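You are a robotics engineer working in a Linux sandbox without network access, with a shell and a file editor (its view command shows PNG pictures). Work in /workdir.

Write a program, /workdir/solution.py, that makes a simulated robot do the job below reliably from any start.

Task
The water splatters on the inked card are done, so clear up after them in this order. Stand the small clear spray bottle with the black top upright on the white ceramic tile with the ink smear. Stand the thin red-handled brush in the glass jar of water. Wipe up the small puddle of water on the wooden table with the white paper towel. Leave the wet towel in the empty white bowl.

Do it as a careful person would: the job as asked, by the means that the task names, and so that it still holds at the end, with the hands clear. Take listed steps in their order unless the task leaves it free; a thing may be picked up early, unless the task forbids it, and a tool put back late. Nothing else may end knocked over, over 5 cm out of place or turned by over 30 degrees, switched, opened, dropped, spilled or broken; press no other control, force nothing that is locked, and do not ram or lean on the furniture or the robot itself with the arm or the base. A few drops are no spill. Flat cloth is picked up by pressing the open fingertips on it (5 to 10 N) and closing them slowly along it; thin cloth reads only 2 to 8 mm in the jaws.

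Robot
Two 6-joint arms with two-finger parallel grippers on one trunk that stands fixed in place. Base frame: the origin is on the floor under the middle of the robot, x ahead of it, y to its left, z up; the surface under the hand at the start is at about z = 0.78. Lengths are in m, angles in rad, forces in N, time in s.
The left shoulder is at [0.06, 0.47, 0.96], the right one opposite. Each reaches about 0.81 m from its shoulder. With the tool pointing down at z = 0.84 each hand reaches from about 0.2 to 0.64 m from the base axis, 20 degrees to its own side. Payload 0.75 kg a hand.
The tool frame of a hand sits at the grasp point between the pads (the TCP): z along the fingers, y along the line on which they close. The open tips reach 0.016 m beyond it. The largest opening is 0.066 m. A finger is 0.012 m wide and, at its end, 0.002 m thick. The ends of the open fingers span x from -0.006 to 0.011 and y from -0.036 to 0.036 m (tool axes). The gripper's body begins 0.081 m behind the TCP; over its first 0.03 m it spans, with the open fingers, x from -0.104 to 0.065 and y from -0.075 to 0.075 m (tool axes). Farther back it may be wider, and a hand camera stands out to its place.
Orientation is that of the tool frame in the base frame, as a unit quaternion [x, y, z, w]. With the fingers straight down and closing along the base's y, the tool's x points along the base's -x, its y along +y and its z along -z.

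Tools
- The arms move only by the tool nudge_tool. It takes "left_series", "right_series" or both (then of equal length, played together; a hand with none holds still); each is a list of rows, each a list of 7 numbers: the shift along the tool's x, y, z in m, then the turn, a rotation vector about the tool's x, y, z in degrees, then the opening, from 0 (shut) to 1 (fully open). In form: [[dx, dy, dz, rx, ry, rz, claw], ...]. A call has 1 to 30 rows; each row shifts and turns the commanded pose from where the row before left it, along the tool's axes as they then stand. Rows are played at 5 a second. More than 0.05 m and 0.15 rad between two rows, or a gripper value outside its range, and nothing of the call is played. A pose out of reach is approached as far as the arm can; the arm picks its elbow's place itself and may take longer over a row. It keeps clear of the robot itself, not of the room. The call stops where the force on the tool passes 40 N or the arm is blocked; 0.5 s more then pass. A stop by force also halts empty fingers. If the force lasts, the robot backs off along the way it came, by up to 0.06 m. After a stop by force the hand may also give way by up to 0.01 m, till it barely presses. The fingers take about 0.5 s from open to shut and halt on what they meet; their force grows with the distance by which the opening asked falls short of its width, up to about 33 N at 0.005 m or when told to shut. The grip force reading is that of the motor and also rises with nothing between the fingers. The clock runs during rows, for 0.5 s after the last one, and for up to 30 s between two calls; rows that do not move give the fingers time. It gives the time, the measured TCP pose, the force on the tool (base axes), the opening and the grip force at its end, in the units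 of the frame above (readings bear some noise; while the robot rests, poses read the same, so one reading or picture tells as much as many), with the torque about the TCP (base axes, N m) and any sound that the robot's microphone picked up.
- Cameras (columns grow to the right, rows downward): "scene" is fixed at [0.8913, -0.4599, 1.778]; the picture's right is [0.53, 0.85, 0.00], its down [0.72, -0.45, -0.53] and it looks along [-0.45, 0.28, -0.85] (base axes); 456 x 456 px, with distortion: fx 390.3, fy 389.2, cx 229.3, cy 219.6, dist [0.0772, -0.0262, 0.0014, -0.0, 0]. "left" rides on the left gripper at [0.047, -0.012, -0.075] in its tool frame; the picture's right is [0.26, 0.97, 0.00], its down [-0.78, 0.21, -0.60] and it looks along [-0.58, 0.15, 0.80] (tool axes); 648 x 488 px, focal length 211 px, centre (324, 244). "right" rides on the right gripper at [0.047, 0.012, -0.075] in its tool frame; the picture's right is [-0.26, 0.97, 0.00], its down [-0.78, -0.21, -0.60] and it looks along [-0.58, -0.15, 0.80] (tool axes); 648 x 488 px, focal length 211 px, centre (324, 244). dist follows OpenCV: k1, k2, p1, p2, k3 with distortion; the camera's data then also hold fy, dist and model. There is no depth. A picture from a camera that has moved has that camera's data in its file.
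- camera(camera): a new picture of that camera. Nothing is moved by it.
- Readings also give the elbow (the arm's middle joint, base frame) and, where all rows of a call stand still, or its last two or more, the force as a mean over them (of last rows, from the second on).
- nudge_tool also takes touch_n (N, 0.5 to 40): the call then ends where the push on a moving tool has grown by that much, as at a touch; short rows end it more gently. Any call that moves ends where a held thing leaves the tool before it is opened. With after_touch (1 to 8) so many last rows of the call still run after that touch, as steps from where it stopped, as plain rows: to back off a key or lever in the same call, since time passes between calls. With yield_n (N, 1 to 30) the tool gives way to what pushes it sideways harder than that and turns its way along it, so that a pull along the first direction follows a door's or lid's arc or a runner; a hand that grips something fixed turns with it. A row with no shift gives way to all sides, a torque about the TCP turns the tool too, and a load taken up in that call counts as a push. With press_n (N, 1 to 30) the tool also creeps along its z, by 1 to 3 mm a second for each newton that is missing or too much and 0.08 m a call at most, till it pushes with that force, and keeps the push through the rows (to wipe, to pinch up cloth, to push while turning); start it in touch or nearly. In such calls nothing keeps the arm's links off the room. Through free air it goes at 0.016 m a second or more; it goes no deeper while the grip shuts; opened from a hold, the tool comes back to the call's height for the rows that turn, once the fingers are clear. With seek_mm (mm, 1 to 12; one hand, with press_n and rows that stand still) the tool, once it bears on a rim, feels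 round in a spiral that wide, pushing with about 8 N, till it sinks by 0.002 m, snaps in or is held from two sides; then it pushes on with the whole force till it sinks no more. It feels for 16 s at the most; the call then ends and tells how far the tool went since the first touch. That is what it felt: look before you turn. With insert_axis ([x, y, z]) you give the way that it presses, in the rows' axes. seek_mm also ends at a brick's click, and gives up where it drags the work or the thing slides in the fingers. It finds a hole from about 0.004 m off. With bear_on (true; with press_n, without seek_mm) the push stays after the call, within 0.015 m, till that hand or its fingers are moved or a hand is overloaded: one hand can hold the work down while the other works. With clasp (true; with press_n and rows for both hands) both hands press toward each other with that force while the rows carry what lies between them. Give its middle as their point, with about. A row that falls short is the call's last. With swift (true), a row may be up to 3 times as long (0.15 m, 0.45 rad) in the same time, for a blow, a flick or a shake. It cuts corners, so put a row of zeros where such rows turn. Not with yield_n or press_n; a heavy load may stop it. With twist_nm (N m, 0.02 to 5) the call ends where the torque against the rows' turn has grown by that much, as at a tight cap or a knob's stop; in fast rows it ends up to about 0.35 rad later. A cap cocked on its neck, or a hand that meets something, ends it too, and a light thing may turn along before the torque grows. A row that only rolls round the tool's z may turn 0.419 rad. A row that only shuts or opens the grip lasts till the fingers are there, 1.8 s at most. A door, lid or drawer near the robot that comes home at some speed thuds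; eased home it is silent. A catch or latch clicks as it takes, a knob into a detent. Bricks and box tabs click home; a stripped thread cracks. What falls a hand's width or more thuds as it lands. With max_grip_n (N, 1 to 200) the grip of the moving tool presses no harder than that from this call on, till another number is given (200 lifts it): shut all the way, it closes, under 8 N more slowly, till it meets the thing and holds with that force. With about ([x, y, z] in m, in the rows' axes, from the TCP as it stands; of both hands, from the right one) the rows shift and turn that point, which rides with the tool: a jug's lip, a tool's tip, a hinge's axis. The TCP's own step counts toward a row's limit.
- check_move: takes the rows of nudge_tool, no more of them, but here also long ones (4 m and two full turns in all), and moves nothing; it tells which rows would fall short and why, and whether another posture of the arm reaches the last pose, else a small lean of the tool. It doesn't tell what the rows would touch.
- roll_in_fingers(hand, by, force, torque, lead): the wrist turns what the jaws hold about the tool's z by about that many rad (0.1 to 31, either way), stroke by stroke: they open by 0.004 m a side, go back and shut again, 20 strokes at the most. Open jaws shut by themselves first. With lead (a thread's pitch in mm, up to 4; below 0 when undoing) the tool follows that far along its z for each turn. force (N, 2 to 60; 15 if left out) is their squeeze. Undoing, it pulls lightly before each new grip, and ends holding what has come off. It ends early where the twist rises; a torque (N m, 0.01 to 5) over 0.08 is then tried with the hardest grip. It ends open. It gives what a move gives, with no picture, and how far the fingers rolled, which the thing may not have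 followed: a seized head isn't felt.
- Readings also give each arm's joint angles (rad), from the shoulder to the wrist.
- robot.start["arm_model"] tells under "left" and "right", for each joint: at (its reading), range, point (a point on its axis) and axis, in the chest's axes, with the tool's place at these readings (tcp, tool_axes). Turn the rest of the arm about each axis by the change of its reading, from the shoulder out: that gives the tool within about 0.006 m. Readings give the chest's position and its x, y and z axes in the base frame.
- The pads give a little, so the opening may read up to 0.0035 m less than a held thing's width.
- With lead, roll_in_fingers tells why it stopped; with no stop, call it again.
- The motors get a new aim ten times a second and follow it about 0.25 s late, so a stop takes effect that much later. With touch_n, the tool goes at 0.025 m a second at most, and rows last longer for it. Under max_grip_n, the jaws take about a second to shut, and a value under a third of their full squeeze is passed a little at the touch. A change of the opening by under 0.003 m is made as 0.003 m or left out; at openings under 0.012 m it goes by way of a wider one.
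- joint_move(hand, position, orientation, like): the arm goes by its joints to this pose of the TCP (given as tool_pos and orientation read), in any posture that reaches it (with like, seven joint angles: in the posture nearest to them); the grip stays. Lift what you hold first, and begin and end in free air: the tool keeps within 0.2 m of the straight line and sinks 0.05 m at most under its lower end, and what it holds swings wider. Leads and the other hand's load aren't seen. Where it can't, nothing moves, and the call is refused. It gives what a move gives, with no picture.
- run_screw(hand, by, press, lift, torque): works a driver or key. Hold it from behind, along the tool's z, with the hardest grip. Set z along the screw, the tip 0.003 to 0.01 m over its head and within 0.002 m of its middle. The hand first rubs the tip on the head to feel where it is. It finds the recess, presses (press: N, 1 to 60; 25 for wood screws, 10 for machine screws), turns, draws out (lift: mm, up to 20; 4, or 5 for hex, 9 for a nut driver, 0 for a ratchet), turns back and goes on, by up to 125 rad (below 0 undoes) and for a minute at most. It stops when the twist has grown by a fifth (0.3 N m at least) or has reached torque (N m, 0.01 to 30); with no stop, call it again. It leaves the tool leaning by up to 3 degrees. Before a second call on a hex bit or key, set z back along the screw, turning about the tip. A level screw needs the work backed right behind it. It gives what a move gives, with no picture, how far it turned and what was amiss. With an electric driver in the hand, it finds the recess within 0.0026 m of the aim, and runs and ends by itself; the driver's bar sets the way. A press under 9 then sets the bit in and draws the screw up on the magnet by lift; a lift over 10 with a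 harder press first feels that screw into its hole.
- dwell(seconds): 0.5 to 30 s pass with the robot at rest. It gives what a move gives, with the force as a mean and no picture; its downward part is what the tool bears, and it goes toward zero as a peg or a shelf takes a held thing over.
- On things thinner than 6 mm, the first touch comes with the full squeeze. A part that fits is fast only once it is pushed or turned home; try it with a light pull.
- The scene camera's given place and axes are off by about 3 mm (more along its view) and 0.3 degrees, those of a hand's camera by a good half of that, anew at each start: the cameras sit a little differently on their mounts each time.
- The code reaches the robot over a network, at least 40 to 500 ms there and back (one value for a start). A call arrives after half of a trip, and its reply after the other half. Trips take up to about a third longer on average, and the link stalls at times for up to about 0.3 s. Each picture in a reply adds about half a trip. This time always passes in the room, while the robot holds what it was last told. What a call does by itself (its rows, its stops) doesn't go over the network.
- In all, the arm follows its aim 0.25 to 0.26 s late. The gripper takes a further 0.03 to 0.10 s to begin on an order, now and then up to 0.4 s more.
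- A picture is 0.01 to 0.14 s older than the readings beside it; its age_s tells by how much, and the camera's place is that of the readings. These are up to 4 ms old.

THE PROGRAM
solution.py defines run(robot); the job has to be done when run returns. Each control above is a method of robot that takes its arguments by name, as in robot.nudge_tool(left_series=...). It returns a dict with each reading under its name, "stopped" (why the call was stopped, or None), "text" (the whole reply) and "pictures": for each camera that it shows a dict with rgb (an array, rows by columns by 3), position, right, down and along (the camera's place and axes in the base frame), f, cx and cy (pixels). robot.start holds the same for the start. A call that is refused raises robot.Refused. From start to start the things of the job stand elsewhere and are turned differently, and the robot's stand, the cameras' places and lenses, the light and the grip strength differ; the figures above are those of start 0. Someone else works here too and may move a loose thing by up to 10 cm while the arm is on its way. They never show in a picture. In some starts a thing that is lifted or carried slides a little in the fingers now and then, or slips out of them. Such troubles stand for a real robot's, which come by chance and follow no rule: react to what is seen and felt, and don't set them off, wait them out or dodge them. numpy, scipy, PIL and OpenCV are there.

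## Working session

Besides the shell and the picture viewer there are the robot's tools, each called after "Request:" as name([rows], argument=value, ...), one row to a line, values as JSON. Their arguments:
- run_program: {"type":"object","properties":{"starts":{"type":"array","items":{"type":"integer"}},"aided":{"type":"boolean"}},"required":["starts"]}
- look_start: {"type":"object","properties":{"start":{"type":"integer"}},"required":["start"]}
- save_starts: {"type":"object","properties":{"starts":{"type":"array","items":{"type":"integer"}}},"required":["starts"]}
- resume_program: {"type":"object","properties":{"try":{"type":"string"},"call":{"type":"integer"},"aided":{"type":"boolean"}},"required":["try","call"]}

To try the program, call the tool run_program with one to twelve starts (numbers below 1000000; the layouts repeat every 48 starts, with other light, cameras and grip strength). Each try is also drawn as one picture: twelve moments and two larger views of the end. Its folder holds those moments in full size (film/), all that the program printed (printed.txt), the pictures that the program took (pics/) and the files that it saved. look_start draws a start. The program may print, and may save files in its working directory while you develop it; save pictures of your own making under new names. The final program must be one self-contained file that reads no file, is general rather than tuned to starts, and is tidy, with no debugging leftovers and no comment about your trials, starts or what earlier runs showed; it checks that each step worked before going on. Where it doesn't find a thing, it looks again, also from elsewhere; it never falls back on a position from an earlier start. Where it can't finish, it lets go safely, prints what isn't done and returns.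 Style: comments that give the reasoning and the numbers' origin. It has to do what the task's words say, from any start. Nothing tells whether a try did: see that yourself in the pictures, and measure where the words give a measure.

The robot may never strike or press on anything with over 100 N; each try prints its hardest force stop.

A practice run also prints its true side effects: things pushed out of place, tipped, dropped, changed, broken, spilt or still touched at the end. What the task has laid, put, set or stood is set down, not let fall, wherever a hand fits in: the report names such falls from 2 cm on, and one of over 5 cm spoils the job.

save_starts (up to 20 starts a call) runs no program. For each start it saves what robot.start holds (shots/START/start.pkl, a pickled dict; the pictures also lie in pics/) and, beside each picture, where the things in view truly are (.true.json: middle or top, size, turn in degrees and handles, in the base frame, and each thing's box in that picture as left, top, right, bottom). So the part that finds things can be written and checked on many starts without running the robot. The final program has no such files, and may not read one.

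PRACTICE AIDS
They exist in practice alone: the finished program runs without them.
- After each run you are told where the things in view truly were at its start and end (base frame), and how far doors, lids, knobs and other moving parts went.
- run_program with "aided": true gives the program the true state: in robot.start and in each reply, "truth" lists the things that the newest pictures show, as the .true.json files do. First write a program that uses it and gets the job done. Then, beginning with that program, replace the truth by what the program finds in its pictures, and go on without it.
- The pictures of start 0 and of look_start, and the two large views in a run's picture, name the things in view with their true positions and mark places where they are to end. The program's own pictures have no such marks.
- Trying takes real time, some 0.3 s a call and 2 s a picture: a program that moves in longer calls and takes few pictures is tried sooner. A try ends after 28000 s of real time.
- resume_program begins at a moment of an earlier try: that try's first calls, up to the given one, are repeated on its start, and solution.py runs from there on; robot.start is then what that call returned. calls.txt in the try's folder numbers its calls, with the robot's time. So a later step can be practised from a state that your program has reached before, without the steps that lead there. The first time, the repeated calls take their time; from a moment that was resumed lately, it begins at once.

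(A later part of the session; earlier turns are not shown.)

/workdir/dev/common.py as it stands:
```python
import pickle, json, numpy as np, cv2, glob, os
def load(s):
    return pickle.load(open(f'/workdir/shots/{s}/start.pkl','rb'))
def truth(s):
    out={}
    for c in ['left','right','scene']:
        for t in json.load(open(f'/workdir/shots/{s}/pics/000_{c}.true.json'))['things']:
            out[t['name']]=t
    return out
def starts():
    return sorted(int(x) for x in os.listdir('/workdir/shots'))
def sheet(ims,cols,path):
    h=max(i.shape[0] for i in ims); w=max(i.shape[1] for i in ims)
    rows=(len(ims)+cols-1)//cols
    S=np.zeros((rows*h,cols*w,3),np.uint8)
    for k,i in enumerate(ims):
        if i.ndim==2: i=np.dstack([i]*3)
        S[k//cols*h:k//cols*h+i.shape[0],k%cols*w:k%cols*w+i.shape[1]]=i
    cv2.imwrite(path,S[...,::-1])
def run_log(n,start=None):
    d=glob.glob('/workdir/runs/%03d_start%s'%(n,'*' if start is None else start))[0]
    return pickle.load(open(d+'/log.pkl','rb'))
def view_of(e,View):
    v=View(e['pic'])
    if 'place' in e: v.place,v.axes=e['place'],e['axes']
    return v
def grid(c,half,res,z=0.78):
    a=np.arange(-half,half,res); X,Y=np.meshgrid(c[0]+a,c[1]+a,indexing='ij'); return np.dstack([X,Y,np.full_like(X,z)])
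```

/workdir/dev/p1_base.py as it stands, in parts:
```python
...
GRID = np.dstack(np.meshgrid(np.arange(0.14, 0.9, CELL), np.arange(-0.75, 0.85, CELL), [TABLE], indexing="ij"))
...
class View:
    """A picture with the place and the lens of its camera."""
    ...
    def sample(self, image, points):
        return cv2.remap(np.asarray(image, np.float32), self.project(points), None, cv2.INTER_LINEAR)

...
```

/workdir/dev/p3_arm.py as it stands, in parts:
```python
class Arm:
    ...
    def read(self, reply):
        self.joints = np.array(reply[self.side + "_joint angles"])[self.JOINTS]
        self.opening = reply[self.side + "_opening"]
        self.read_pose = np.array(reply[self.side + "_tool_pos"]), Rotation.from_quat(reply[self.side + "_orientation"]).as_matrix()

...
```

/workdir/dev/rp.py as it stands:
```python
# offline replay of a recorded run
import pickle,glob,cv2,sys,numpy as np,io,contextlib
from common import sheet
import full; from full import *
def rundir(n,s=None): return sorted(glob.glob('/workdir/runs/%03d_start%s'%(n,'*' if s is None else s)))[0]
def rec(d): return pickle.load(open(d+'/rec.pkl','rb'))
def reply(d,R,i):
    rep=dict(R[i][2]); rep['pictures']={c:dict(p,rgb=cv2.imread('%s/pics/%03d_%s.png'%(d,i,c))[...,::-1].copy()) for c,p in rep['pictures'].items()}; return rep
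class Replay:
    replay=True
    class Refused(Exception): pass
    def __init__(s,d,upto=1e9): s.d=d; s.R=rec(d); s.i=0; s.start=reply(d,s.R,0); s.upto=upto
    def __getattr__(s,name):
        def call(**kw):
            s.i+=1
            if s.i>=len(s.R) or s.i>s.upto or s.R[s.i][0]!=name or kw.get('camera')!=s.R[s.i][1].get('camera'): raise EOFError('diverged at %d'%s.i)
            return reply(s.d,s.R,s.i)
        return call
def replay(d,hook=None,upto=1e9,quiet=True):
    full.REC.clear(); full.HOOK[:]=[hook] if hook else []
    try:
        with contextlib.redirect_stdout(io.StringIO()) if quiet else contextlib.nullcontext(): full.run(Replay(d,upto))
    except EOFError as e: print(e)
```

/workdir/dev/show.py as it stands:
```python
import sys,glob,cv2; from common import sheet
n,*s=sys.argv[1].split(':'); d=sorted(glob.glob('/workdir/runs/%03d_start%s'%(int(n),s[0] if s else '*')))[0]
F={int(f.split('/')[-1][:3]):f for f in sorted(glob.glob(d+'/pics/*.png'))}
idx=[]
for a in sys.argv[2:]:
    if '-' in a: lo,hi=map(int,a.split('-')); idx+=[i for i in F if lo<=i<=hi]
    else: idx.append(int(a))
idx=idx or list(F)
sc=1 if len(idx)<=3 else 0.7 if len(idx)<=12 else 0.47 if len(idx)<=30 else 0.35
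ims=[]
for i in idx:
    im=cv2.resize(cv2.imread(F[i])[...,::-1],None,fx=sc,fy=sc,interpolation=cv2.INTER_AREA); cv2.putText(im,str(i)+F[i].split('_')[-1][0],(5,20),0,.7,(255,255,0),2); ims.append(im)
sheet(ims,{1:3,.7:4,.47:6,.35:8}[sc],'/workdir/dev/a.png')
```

Request:
run_program(starts=[2], aided=true)

```text
start 2: the program ran to its end; ended at 194 s after 92 calls; force stops 0; side effects: none; picture: runs/011_start2/film.png
truly, at the start (base frame, m): mister bottle middle [0.42, -0.05, 0.831], turned -90.0 degrees; palette tile middle [0.576, -0.13, 0.783], turned -6.0 degrees; round brush middle [0.316, -0.395, 0.784], turned 17.0 degrees; water jar middle [0.319, -0.139, 0.823], turned -92.0 degrees; paper towel middle [0.62, 0.046, 0.784], its own corners [[0.525, 0.124, 0.785], [0.512, -0.013, 0.784], [0.716, -0.033, 0.785], [0.729, 0.104, 0.787]], 100% lying open; water dish middle [0.312, 0.418, 0.803], turned 65.0 degrees; spray button middle [0.42, -0.05, 0.904], slid to -0.0 (shut 0.0, open 0.006); spray top middle [0.42, -0.05, 0.843], turned -90.0 degrees; heat tool switch middle [0.65, -0.28, 0.834], slid to 0.0 (shut 0.0, open 0.012); card offcut middle [0.566, 0.387, 0.783], its own corners [[0.579, 0.431, 0.783], [0.522, 0.375, 0.783], [0.554, 0.343, 0.783], [0.61, 0.4, 0.783]], 100% lying open; heat tool middle [0.687, -0.28, 0.805], turned -90.0 degrees
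truly, at the end (base frame, m): mister bottle middle [0.576, -0.111, 0.838], turned -154.0 degrees; palette tile middle [0.576, -0.13, 0.783], turned -6.0 degrees; round brush middle [0.313, -0.121, 0.859], turned -83.0 degrees; water jar middle [0.319, -0.139, 0.823], turned -92.0 degrees; paper towel middle [0.62, 0.046, 0.784], its own corners [[0.525, 0.124, 0.785], [0.512, -0.013, 0.784], [0.716, -0.033, 0.785], [0.729, 0.104, 0.787]], 100% lying open; water dish middle [0.312, 0.418, 0.803], turned 65.0 degrees; spray button middle [0.576, -0.111, 0.911], slid to -0.0 (shut 0.0, open 0.006); spray top middle [0.576, -0.111, 0.85], turned -154.0 degrees; heat tool switch middle [0.65, -0.28, 0.834], slid to 0.0 (shut 0.0, open 0.012)
truly, parts that move: spray button slides from 0 (shut) to 6 (open) mm: -0 at the start, -0 to -0 on the way, -0 at the end; heat tool switch slides from 0 (shut) to 12 (open) mm: 0 at the start, 0 to 0 on the way, 0 at the end; embossing press lever turns from -18 (shut) to 0 (open) degrees: -18 at the start, -18 to -18 on the way, -18 at the end
jaws (0.25, 4) {'press': 3} [ 0.304 -0.418  0.798] q[-0.   0.1  2.6  0.7  0.5  2.2] F[-9  1  9] o0.0164
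#65 147s r jaws (0.0, 3) {'press': 3, 'max_grip_n': 200} [ 0.304 -0.418  0.797] q[-0.   0.1  2.6  0.7  0.5  2.2] F[-7  1  9] o0.0066
#66 150s r move [ 0.304 -0.418  0.857] err [-1  0  0] 0.7 lean 19 q[-0.  -0.1  2.5  0.5  0.8  2.5] F[  0  -1 -11] o0.0066
   #67 refind brush 0.86 c [ 0.332 -0.402  0.835] foot [ 0.412 -0.374  0.825] d [  1.   5. -20.] ang 7.4 tilt 83 TRUE [0.318, -0.4, 0.844] yaw 18.0 tilt 41 z [0.838, 0.85]
#68 153s r move [ 0.303 -0.418  1.02 ] err [-2  0  0]  lean 19 q[-0.  -0.4  2.2  0.3  1.4  2.8] F[ 2 -3 -8] o0.0066
#70 162s r move [ 0.323 -0.113  1.023] err [ 2  0 -3] 0.6 lean 57 q[ 0.6  0.1  2.   1.1  1.  -1.7] F[-10  -9  -1] o0.0066
#71 166s l move [0.335 0.155 1.02 ] err [-3  2 -3] 0.9 lean 56 q[ 0.5 -0.1  2.1  1.1  1.  -1.8] F[2 2 6] o0.0659
   #73 note jar True 0.61 [ 0.325 -0.148  0.78 ]  TRUE [0.319, -0.139, 0.823] yaw -92.0 tilt 0 z [0.78, 0.866]
   #74 refind brush 0.86 c [ 0.323 -0.111  0.975] foot [ 0.328 -0.142  0.895] d [  1. -15.  -3.] ang 5.6 tilt 21 TRUE [0.315, -0.102, 0.992] yaw -81.0 tilt 70 z [0.91, 1.073]
#75 169s r move [ 0.321 -0.117  1.009] err [0 0 1] 0.3 lean 63 q[ 0.6  0.1  2.   1.3  1.  -1.9] F[1 3 4] o0.0066
   #77 note jar True 0.60 [ 0.328 -0.148  0.78 ]  TRUE [0.319, -0.139, 0.823] yaw -92.0 tilt 0 z [0.78, 0.866]
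   #78 refind brush 0.91 c [ 0.319 -0.101  0.969] foot [ 0.321 -0.117  0.884] d [-1. 17.  2.] ang 4.1 tilt 11 TRUE [0.309, -0.106, 0.979] yaw -82.0 tilt 74 z [0.895, 1.063]
#79 174s r move [ 0.327 -0.149  0.915] err [1 1 0] 0.3 lean 59 q[ 0.5  0.2  2.2  1.4  1.  -2.2] F[2 3 7] o0.0066
   #82 note jar False 0.43 [ 0.328 -0.148  0.78 ]  TRUE [0.319, -0.139, 0.823] yaw -92.0 tilt 0 z [0.78, 0.866]
#83 179s r jaws (0.4, 5) {} [ 0.328 -0.149  0.913] q[ 0.5  0.2  2.2  1.4  1.  -2.2] F[0 0 0] o0.0261
#84 181s r move [ 0.338 -0.217  0.955] err [-2 -2  0] 1.0 lean 59 q[ 0.3  0.1  2.2  1.2  1.2 -2.2] F[ 3  3 -9] o0.0261
#88 187s l move [0.17 0.27 1.04] err [ 0  0 -1] 0.6 lean 1 q[ 1.1 -0.5  2.1 -0.   1.5  0.4] F[  5 -11   4] o0.0659
#89 188s r move [ 0.336 -0.218  1.02 ] err [3 0 2]  lean 59 q[ 0.3 -0.   2.1  1.1  1.3 -1.9] F[ 1  1 -9] o0.0261
#90 193s r move [ 0.277 -0.207  1.02 ] err [-1  2  1] 0.5 lean 22 q[ 0.9 -0.3  2.  -0.   1.   0. ] F[ 9 10  5] o0.0659
   align 0.60 [-0. -1.  3.] [0.1 0.  0.2]
   faults r [-0.8  0.4 -0.6  0.8 -1.2  0.1  0.1  0.   0.6] [-0. -5. -1. -0.  2.  0.]
cpu 45 calls 93
```

```bash
cd /workdir/dev; cut -c1-230 ../runs/011_start2/printed.txt | head -120; python show.py 11
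```

```text
#1 2s r move [ 0.17 -0.27  1.04] err [-3  1  1] 0.3 lean 0 q[ 1.1 -0.4  2.1 -0.   1.5  0.4] F[ 6 10  4] o0.0659
#2 6s l move [0.36 0.42 1.02] err [ 0 -1 -3] 0.7 lean 1 q[ 0.2 -0.2  1.9  0.   1.4 -1.1] F[14 -2  4] o0.0659
#4 9s l move [0.5  0.25 1.  ] err [-2  2  0] 0.5 lean 20 q[ 0.3  0.5  1.1  0.3  1.5 -1.6] F[-19   7  -6] o0.0659
#6 14s l move [0.47 0.1  1.  ] err [ 0 -1  2] 0.3 lean 25 q[ 0.8  0.4  1.2 -0.2  1.1  0.5] F[ 13 -12   1] o0.0659
#8 17s l move [0.33 0.05 1.  ] err [ 3 -1 -1] 0.5 lean 20 q[ 1.1  0.5  1.1 -0.4  1.5  1.5] F[-10  19  -6] o0.0659
   align 0.62 [10. -4. -0.] [-2.7  1.1  1.6]
   align 0.52 [14. -5.  7.] [-0.8  0.8  1.7]
   align 0.93 [ 8. -9. -4.] [-1.1  0.3  1.9]
   align 0.91 [ 9. -5. -1.] [-2.9  1.2  1.2]
   align 0.73 [ 9. -6.  2.] [-2.7  1.5  1.1]
   align 0.62 [ 1.  2. -0.] [-0.7  0.2  0.1]
   align 0.52 [2. 1. 9.] [ 1.1  1.4 -0.3]
   align 0.93 [-1. -3. -2.] [ 0.8  0.1 -0.1]
   align 0.91 [1. 2. 0.] [-0.2  0.2 -0.2]
   align 0.73 [ 2. -0.  3.] [-0.5  0.3 -0. ]
   align 0.62 [ 1.  1. -0.] [-0.7  0.2  0.1]
   align 0.52 [2. 2. 7.] [ 1.   1.2 -0.3]
   align 0.93 [-1. -3. -2.] [ 0.7  0.1 -0.1]
   align 0.91 [1. 2. 0.] [-0.2  0.2 -0.2]
   align 0.73 [ 1. -0.  3.] [-0.5  0.2 -0. ]
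   faults l [ 0.   0.4 -0.3  1.9 -1.1  1.6  0.2 -0.1  0.3] [ 8.  1.  0. -1.  0.  0.]
#10 27s l move [0.17 0.27 1.04] err [ 0  0 -3] 0.5 lean 0 q[ 1.1 -0.5  2.1 -0.   1.5  0.4] F[  4 -10   5] o0.0659
#11 30s r move [ 0.36 -0.42  1.02] err [ 5  0 -3] 0.8 lean 1 q[ 0.2 -0.2  1.9  0.   1.4 -1.1] F[-12  -1  -5] o0.0659
#13 33s r move [ 0.5  -0.25  1.  ] err [-6 -1 -2] 0.6 lean 20 q[ 0.3  0.5  1.2  0.3  1.5 -1.6] F[-19  -7  -6] o0.0659
#15 38s r move [ 0.47 -0.1   1.  ] err [3 1 2] 0.7 lean 25 q[ 0.8  0.4  1.2 -0.2  1.1  0.5] F[16 14  4] o0.0659
#17 41s r move [ 0.33 -0.05  1.  ] err [0 0 0] 0.2 lean 20 q[ 1.1  0.5  1.1 -0.4  1.5  1.5] F[ -8 -20  -6] o0.0659
   align 0.78 [11. -0.  0.] [ 1.7  0.7 -1.1]
   align 0.92 [ 3. -6. -2.] [ 0.4 -1.5 -0.9]
   align 0.72 [-1. -9.  0.] [ 0.8 -1.8 -1.2]
   align 0.86 [ 9. -2.  2.] [ 1.7  0.7 -0.8]
   align 0.72 [12. -5.  4.] [ 2.4  1.8 -0.5]
   align 0.78 [4. 1. 1.] [ 0.   0.7 -0.2]
   align 0.92 [-1. -0. -0.] [-0.7 -0.3  0.2]
   align 0.71 [-4. -0.  1.] [-0.4 -0.9  0.1]
   align 0.86 [2. 1. 2.] [ 0.   0.9 -0. ]
   align 0.72 [ 4. -3.  4.] [0.7 1.4 0. ]
   align 0.78 [3. 1. 0.] [ 0.   0.6 -0.2]
   align 0.92 [-0. -0. -0.] [-0.7 -0.2  0.2]
   align 0.71 [-4. -0.  1.] [-0.4 -0.8  0.1]
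   align 0.86 [2. 1. 1.] [ 0.1  0.8 -0. ]
   align 0.72 [ 3. -2.  3.] [ 0.6  1.2 -0. ]
   faults r [-0.8  0.5 -0.7  1.  -1.   0.1 -0.2 -0.2  0.8] [ 0. -5. -1. -0.  2.  0.]
   #18 note bottle True 0.78 [ 0.426 -0.056  0.78 ] [0. 0. 1.] TRUE [0.42, -0.05, 0.831] yaw -90.0 tilt 0 z [0.78, 0.883]
   #18 note brush True 0.81 [ 0.322 -0.4    0.78 ] [-0.96  -0.281  0.   ] TRUE [0.316, -0.395, 0.784] yaw 17.0 tilt 0 z [0.78, 0.788]
   #18 note jar True 0.64 [ 0.328 -0.145  0.78 ]  TRUE [0.319, -0.139, 0.823] yaw -92.0 tilt 0 z [0.78, 0.866]
   #18 note bowl True 0.76 [0.323 0.407 0.78 ]  TRUE [0.312, 0.418, 0.803] yaw 65.0 tilt 0 z [0.78, 0.826]
   #18 note tile True 0.88 [ 0.58  -0.138  0.78 ]  TRUE [0.576, -0.13, 0.783] yaw -6.0 tilt 0 z [0.78, 0.787]
#19 68s r move [ 0.373 -0.116  1.02 ] err [ 0  0 -1] 0.6 lean 22 q[ 0.9  0.1  1.6 -0.   1.1  0. ] F[11 16  4] o0.0659
   align 0.85 [-0. -2. -2.] [ 0.2 -0.1  0.3]
   faults r [-0.8  0.4 -0.6  1.  -1.1  0.1 -0.2 -0.   0.7] [ 1. -6. -1.  0.  2.  0.]
   #21 note bottle True 0.90 [ 0.428 -0.057  0.78 ] [0. 0. 1.] TRUE [0.42, -0.05, 0.831] yaw -90.0 tilt 0 z [0.78, 0.883]
   #21 note tile True 0.91 [ 0.58  -0.138  0.78 ]  TRUE [0.576, -0.13, 0.783] yaw -6.0 tilt 0 z [0.78, 0.787]
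#22 75s r move [ 0.464 -0.118  1.02 ] err [ 0  0 -1] 0.4 lean 45 q[ 0.5  0.7  0.9  0.8  1.6 -1.6] F[-23 -12  -6] o0.0659
#23 76s r move [ 0.464 -0.118  0.929] err [2 2 0] 0.3 lean 45 q[ 0.5  0.7  1.1  0.8  1.4 -1.8] F[4 0 5] o0.0659
   #24 refind bottle 0.77 c [ 0.425 -0.052  0.829] foot [ 0.425 -0.052  0.777] d [-4.  5. -6.] ang 0.0 tilt 0 TRUE [0.42, -0.05, 0.831] yaw -90.0 tilt 0 z [0.78, 0.883]
#25 79s r move [ 0.439 -0.076  0.881] err [-2  2  0] 0.3 lean 45 q[ 0.6  0.8  1.2  0.8  1.3 -1.8] F[3 0 5] o0.0659
   #26 refind bottle 0.79 c [ 0.428 -0.056  0.832] foot [ 0.428 -0.056  0.78 ] d [ 3. -4.  3.] ang 0.0 tilt 0 TRUE [0.42, -0.05, 0.831] yaw -90.0 tilt 0 z [0.78, 0.883]
#27 82s r move [ 0.428 -0.056  0.855] err [-2  0  0] 0.1 lean 45 q[ 0.6  0.8  1.2  0.8  1.2 -1.8] F[4 1 5] o0.0659
   #28 refind bottle 0.77 c [ 0.429 -0.057  0.832] foot [ 0.429 -0.057  0.781] d [ 1. -1.  0.] ang 0.0 tilt 0 TRUE [0.42, -0.05, 0.831] yaw -90.0 tilt 0 z [0.78, 0.883]
#29 83s r move [ 0.429 -0.057  0.856] err [-1  0 -1] 0.4 lean 45 q[ 0.6  0.8  1.2  0.8  1.3 -1.8] F[-18 -12   2] o0.0659
#30 86s r jaws (0.0, 4) {'max_grip_n': 25} [ 0.429 -0.058  0.856] q[ 0.6  0.8  1.2  0.8  1.3 -1.8] F[-15 -11   2] o0.0293
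#31 88s r move [ 0.429 -0.058  0.891] err [ 0 -2 -4] 0.3 lean 45 q[ 0.6  0.8  1.2  0.8  1.3 -1.8] F[ 0  1 -9] o0.0293
   #32 refind bottle 0.75 c [ 0.431 -0.068  0.864] foot [ 0.434 -0.074  0.813] d [  5. -15.   1.] ang 7.5 tilt 8 TRUE [0.419, -0.053, 0.864] yaw -90.0 tilt 1 z [0.812, 0.916]
#33 91s r move [ 0.586 -0.134  0.892] err [ 0 -1  3] 0.5 lean 53 q[ 0.5  0.6  1.5  1.1  0.5 -1.4] F[-6 -2 -3] o0.0293
#34 95s l move [0.417 0.052 1.02 ] err [-3  0  2] 0.3 lean 50 q[ 0.9  0.1  1.8 -0.1  0.4  0. ] F[-10  10  -2] o0.0659
   #36 note tile True 0.82 [ 0.575 -0.13   0.78 ]  TRUE [0.576, -0.13, 0.783] yaw -6.0 tilt 0 z [0.78, 0.787]
   #37 refind bottle 0.85 c [ 0.579 -0.144  0.876] foot [ 0.574 -0.152  0.826] d [ -6. -14.   6.] ang 10.8 tilt 11 TRUE [0.577, -0.126, 0.873] yaw -154.0 tilt 8 z [0.819, 0.927]
#38 99s r move [ 0.579 -0.124  0.867] err [-1  3  1] 0.3 lean 63 q[ 0.5  0.7  1.6  1.9  0.5 -2.2] F[4 2 4] o0.0293
   #40 note tile True 0.73 [ 0.575 -0.128  0.78 ]  TRUE [0.576, -0.13, 0.783] yaw -6.0 tilt 0 z [0.78, 0.787]
   #41 refind bottle 0.91 c [ 0.578 -0.117  0.845] foot [ 0.585 -0.107  0.794] d [10. 20. -1.] ang 12.6 tilt 13 TRUE [0.569, -0.107, 0.843] yaw -155.0 tilt 18 z [0.787, 0.898]
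#42 102s r move [ 0.578 -0.127  0.861] err [2 0 3] 0.8 lean 51 q[ 0.5  0.7  1.5  1.2  0.4 -1.5] F[ 1 -1 -7] o0.0293
#43 105s r jaws (1.0, 5) {} [ 0.581 -0.127  0.865] q[ 0.5  0.7  1.5  1.2  0.4 -1.5] F[ 1  0 -8] o0.0659
#44 107s r move [ 0.545 -0.179  0.913] err [-2 -1 -3] 0.6 lean 51 q[ 0.4  0.4  1.7  1.2  0.5 -1.6] F[16  8 -7] o0.0659
#45 110s l move [0.17 0.27 1.04] err [ 1 -2 -1] 0.7 lean 1 q[ 1.1 -0.4  2.1 -0.   1.5  0.4] F[  5 -10   4] o0.0659
#46 112s r move [ 0.543 -0.18   1.02 ] err [ 1 -2 -1]  lean 51 q[ 0.4  0.3  1.6  0.8  0.7 -1.1] F[ 1  0 -8] o0.0659
#47 114s r move [ 0.508 -0.172  1.02 ] err [1 0 1] 0.3 lean 22 q[ 0.6  0.4  1.2 -0.   1.2  0. ] F[-13 -10  -6] o0.0659
   align 0.87 [ 1.  1. -1.] [-0.4  0.1 -0.2]
   faults r [-0.8  0.3 -0.6  0.9 -1.1  0.1  0.1  0.1  0.7] [ 1. -5. -1.  0.  2.  0.]
   #49 note bottle True 1.00 [ 0.815 -0.527  0.78 ] [-1.    -0.011  0.   ] TRUE [0.576, -0.111, 0.838] yaw -154.0 tilt 0 z [0.787, 0.89]
   #49 note tile True 0.89 [ 0.58  -0.138  0.78 ]  TRUE [0.576, -0.13, 0.783] yaw -6.0 tilt 0 z [0.78, 0.787]
TROUBLE no safe way to grasp the bottle
#50 121s r move [ 0.685 -0.517  1.02 ] err [-1 -2 -2] 0.7 lean 32 q[-0.1  0.6  0.9 -0.   1.1  0. ] F[-26   2  -8] o0.0659
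   align 0.00 [0. 0. 0.] [0. 0. 0.]
   faults r [-0.8  0.3 -0.6  0.9 -1.1  0.1  0.1  0.1  0.7] [ 1. -5. -1.  0.  2.  0.]
   #52 note bottle True 0.83 [ 0.577 -0.117  0.78 ] [0. 0. 1.] TRUE [0.576, -0.111, 0.838] yaw -154.0 tilt 0 z [0.787, 0.89]
   #52 note tile True 0.88 [ 0.583 -0.138  0.78 ]  TRUE [0.576, -0.13, 0.783] yaw -6.0 tilt 0 z [0.78, 0.787]
#53 126s r move [ 0.293 -0.408  1.02 ] err [-1 -3 -4] 0.9 lean 10 q[ 0.3 -0.5  2.2 -0.   1.3  0. ] F[10  2  3] o0.0659
   align 0.69 [-2. -1. -1.] [-0.3  0.  -0. ]
   faults r [-0.8  0.4 -0.6  0.9 -1.1  0.1 -0.1  0.1  0.7] [ 0. -5. -1.  0.  2.  0.]
   #55 note brush True 1.02 [ 0.326 -0.4    0.78 ] [-0.958 -0.286  0.   ] TRUE [0.316, -0.395, 0.784] yaw 17.0 tilt 0 z [0.78, 0.788]
#56 136s r move [ 0.292 -0.437  1.02 ] err [ 0  5 -2] 1.0 lean 19 q[-0.1 -0.5  2.2  0.3  1.4  2.7] F[2 2 5] o0.0304
#57 137s r move [ 0.292 -0.437  0.872] err [ 3 -1  3] 0.4 lean 19 q[-0.1 -0.2  2.5  0.4  0.8  2.5] F[ 2 -2  7] o0.0304
   #58 refind brush 1.14 c [ 0.322 -0.403  0.786] foot [ 0.405 -0.379  0.786] d [-3. -4.  2.] ang 0.3 tilt 90 TRUE [0.316, -0.395, 0.784] yaw 17.0 tilt 0 z [0.78, 0.788]
#59 140s r move [ 0.296 -0.416  0.823] err [ 1 -2  0] 0.2 lean 19 q[-0.  -0.   2.6  0.6  0.6  2.4] F[ 2 -2  8] o0.0304
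   #60 refind brush 0.96 c [ 0.326 -0.404  0.789] foot [ 0.409 -0.38   0.789] d [ 4. -1.  3.] ang 0.2 tilt 90 TRUE [0.316, -0.395, 0.784] yaw 17.0 tilt 0 z [0.78, 0.788]
#61 142s r move [ 0.3   -0.417  0.805] err [ 0  3 -1] 0.4 lean 19 q[0.  0.  2.6 0.7 0.5 2.3] F[-11  -1   6] o0.0304
   #62 refind brush 0.96 c [ 0.327 -0.404  0.788] foot [ 0.41  -0.38   0.788] d [ 1.  0. -1.] ang 0.0 tilt 90 TRUE [0.316, -0.395, 0.784] yaw 17.0 tilt 0 z [0.78, 0.788]
#63 144s r move [ 0.301 -0.417  0.802] err [1 0 0] 0.2 lean 19 q[-0.   0.1  2.6  0.7  0.5  2.2] F[-9  1  5] o0.0164
#64 145s r jaws (0.25, 4) {'press': 3} [ 0.304 -0.418  0.798] q[-0.   0.1  2.6  0.7  0.5  2.2] F[-9  1  9] o0.0164
#65 147s r jaws (0.0, 3) {'press': 3, 'max_grip_n': 200} [ 0.304 -0.418  0.797] q[-0.   0.1  2.6  0.7  0.5  2.2] F[-7  1  9] o0.0066
#66 150s r move [ 0.304 -0.418  0.857] err [-1  0  0] 0.7 lean 19 q[-0.  -0.1  2.5  0.5  0.8  2.5] F[  0  -1 -11] o0.0066
   #67 refind brush 0.86 c [ 0.332 -0.402  0.835] foot [ 0.412 -0.374  0.825] d [  1.   5. -20.] ang 7.4 tilt 83 TRUE [0.318, -0.4, 0.844] yaw 18.0 tilt 41 z [0.838, 0.85]
#68 153s r move [ 0.303 -0.418  1.02 ] err [-2  0  0]  lean 19 q[-0.  -0.4  2.2  0.3  1.4  2.8] F[ 2 -3 -8] o0.0066
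#70 162s r move [ 0.323 -0.113  1.023] err [ 2  0 -3] 0.6 lean 57 q[ 0.6  0.1  2.   1.1  1.  -1.7] F[-10  -9  -1] o0.0066
#71 166s l move [0.335 0.155 1.02 ] err [-3  2 -3] 0.9 lean 56 q[ 0.5 -0.1  2.1  1.1  1.  -1.8] F[2 2 6] o0.0659
   #73 note jar True 0.61 [ 0.325 -0.148  0.78 ]  TRUE [0.319, -0.139, 0.823] yaw -92.0 tilt 0 z [0.78, 0.866]
   #74 refind brush 0.86 c [ 0.323 -0.111  0.975] foot [ 0.328 -0.142  0.895] d [  1. -15.  -3.] ang 5.6 tilt 21 TRUE [0.315, -0.102, 0.992] yaw -81.0 tilt 70 z [0.91, 1.073]
#75 169s r move [ 0.321 -0.117  1.009] err [0 0 1] 0.3 lean 63 q[ 0.6  0.1  2.   1.3  1.  -1.9] F[1 3 4] o0.0066
   #77 note jar True 0.60 [ 0.328 -0.148  0.78 ]  TRUE [0.319, -0.139, 0.823] yaw -92.0 tilt 0 z [0.78, 0.866]
   #78 refind brush 0.91 c [ 0.319 -0.101  0.969] foot [ 0.321 -0.117  0.884] d [-1. 17.  2.] ang 4.1 tilt 11 TRUE [0.309, -0.106, 0.979] yaw -82.0 tilt 74 z [0.895, 1.063]
#79 174s r move [ 0.327 -0.149  0.915] err [1 1 0] 0.3 lean 59 q[ 0.5  0.2  2.2  1.4  1.  -2.2] F[2 3 7] o0.0066
   #82 note jar False 0.43 [ 0.328 -0.148  0.78 ]  TRUE [0.319, -0.139, 0.823] yaw -92.0 tilt 0 z [0.78, 0.866]
#83 179s r jaws (0.4, 5) {} [ 0.328 -0.149  0.913] q[ 0.5  0.2  2.2  1.4  1.  -2.2] F[0 0 0] o0.0261
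#84 181s r move [ 0.338 -0.217  0.955] err [-2 -2  0] 1.0 lean 59 q[ 0.3  0.1  2.2  1.2  1.2 -2.2] F[ 3  3 -9] o0.0261
#88 187s l move [0.17 0.27 1.04] err [ 0  0 -1] 0.6 lean 1 q[ 1.1 -0.5  2.1 -0.   1.5  0.4] F[  5 -11   4] o0.0659
#89 188s r move [ 0.336 -0.218  1.02 ] err [3 0 2]  lean 59 q[ 0.3 -0.   2.1  1.1  1.3 -1.9] F[ 1  1 -9] o0.0261
#90 193s r move [ 0.277 -0.207  1.02 ] err [-1  2  1] 0.5 lean 22 q[ 0.9 -0.3  2.  -0.   1.   0. ] F[ 9 10  5] o0.0659
   align 0.60 [-0. -1.  3.] [0.1 0.  0.2]
   faults r [-0.8  0.4 -0.6  0.8 -1.2  0.1  0.1  0.   0.6] [-0. -5. -1. -0.  2.  0.]
cpu 45 calls 93
```

View /workdir/dev/a.png

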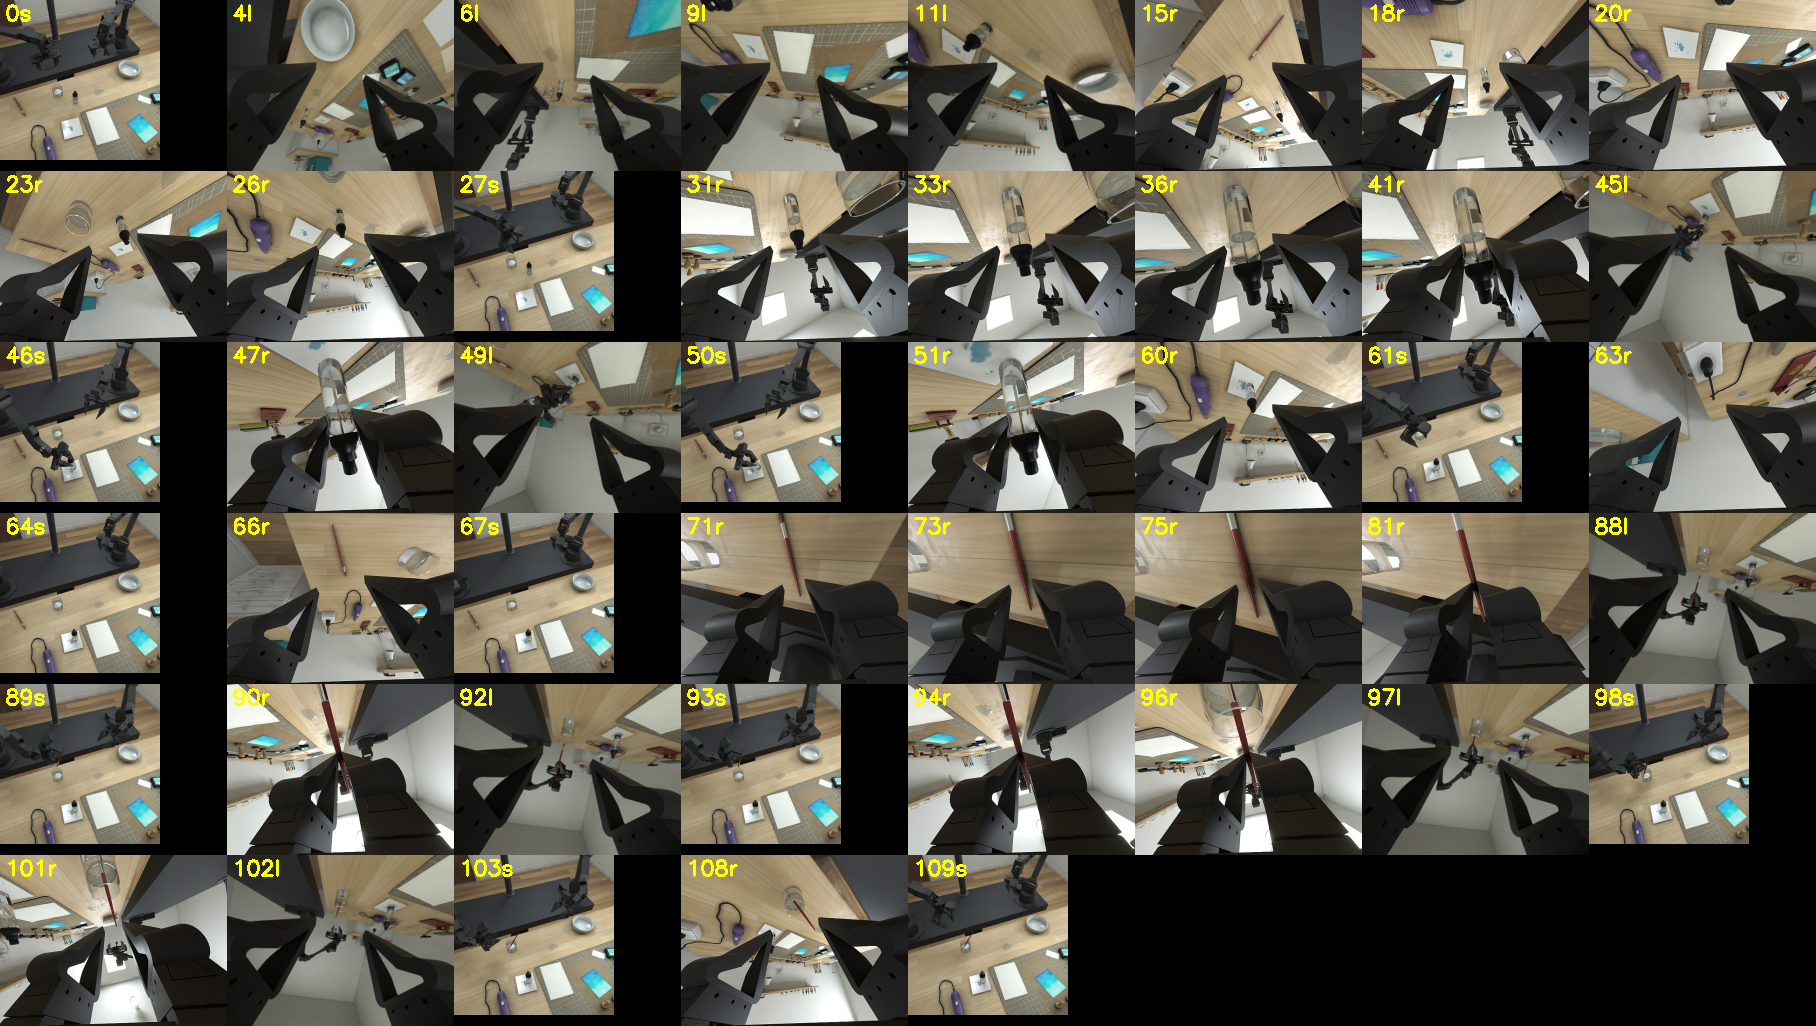

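```bash
cd /workdir/dev; python - <<'E'
s=open('rp.py').read()
s=s.replace("""def reply(d,R,i):
    rep=dict(R[i][2]); rep['pictures']={c:dict(p,rgb=cv2.imread('%s/pics/%03d_%s.png'%(d,i,c))""","""def files(d,R): return dict(zip([i for i,r in enumerate(R) if r[0]=='camera'],sorted(glob.glob(d+'/pics/*.png'))[3:]))
def reply(d,R,i):
    rep=dict(R[i][2]); rep['pictures']={c:dict(p,rgb=cv2.imread(files(d,R)[i] if i else d+'/pics/000_%s.png'%c)""")
open('rp.py','w').write(s)
s=open('show.py').read()
s=s.replace("F={int(f.split('/')[-1][:3]):f for f in sorted(glob.glob(d+'/pics/*.png'))}","import pickle; R=pickle.load(open(d+'/rec.pkl','rb')); F=dict(zip([i for i,r in enumerate(R) if r[0]=='camera'],sorted(glob.glob(d+'/pics/*.png'))[3:]))")
open('show.py','w').write(s)
E
cat > w1.py <<'E'
from tf import *
L=run_log(9); ims=[]
wood={c:View(load(0)['pictures'][c]).wood for c in ('left','right','scene')}
def damp(v):
    pale=v.sample(v.shades['pale'],GRID); seen=v.sample(v.free,GRID)>.99
    return pale,seen
sl=np.s_[24:160,220:380]
for i in (4,7,10,13,14,24,2,6):
    e=L[i]; v=View(e['pic'],wood[e['cam']])
    if 'place' in e: v.place,v.axes=e['place'],e['axes']
    pale,seen=damp(v); li=v.sample(v.shades['light'],GRID)
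    bg=ndimage.median_filter(pale[sl],(3,61)); bl=ndimage.median_filter(li[sl],(3,61))
    for im in (v.sample(v.rgb,GRID)[sl],128+pale[sl]*400,(128+(pale[sl]-bg)*600)*seen[sl],(128+(li[sl]-bl)*900)*seen[sl]):
        ims.append(cv2.resize(np.clip(im,0,255).astype(np.uint8),None,fx=1.5,fy=1.5))
sheet(ims,8,'a.png')
E
python w1.py
```

```text
(no output)
```

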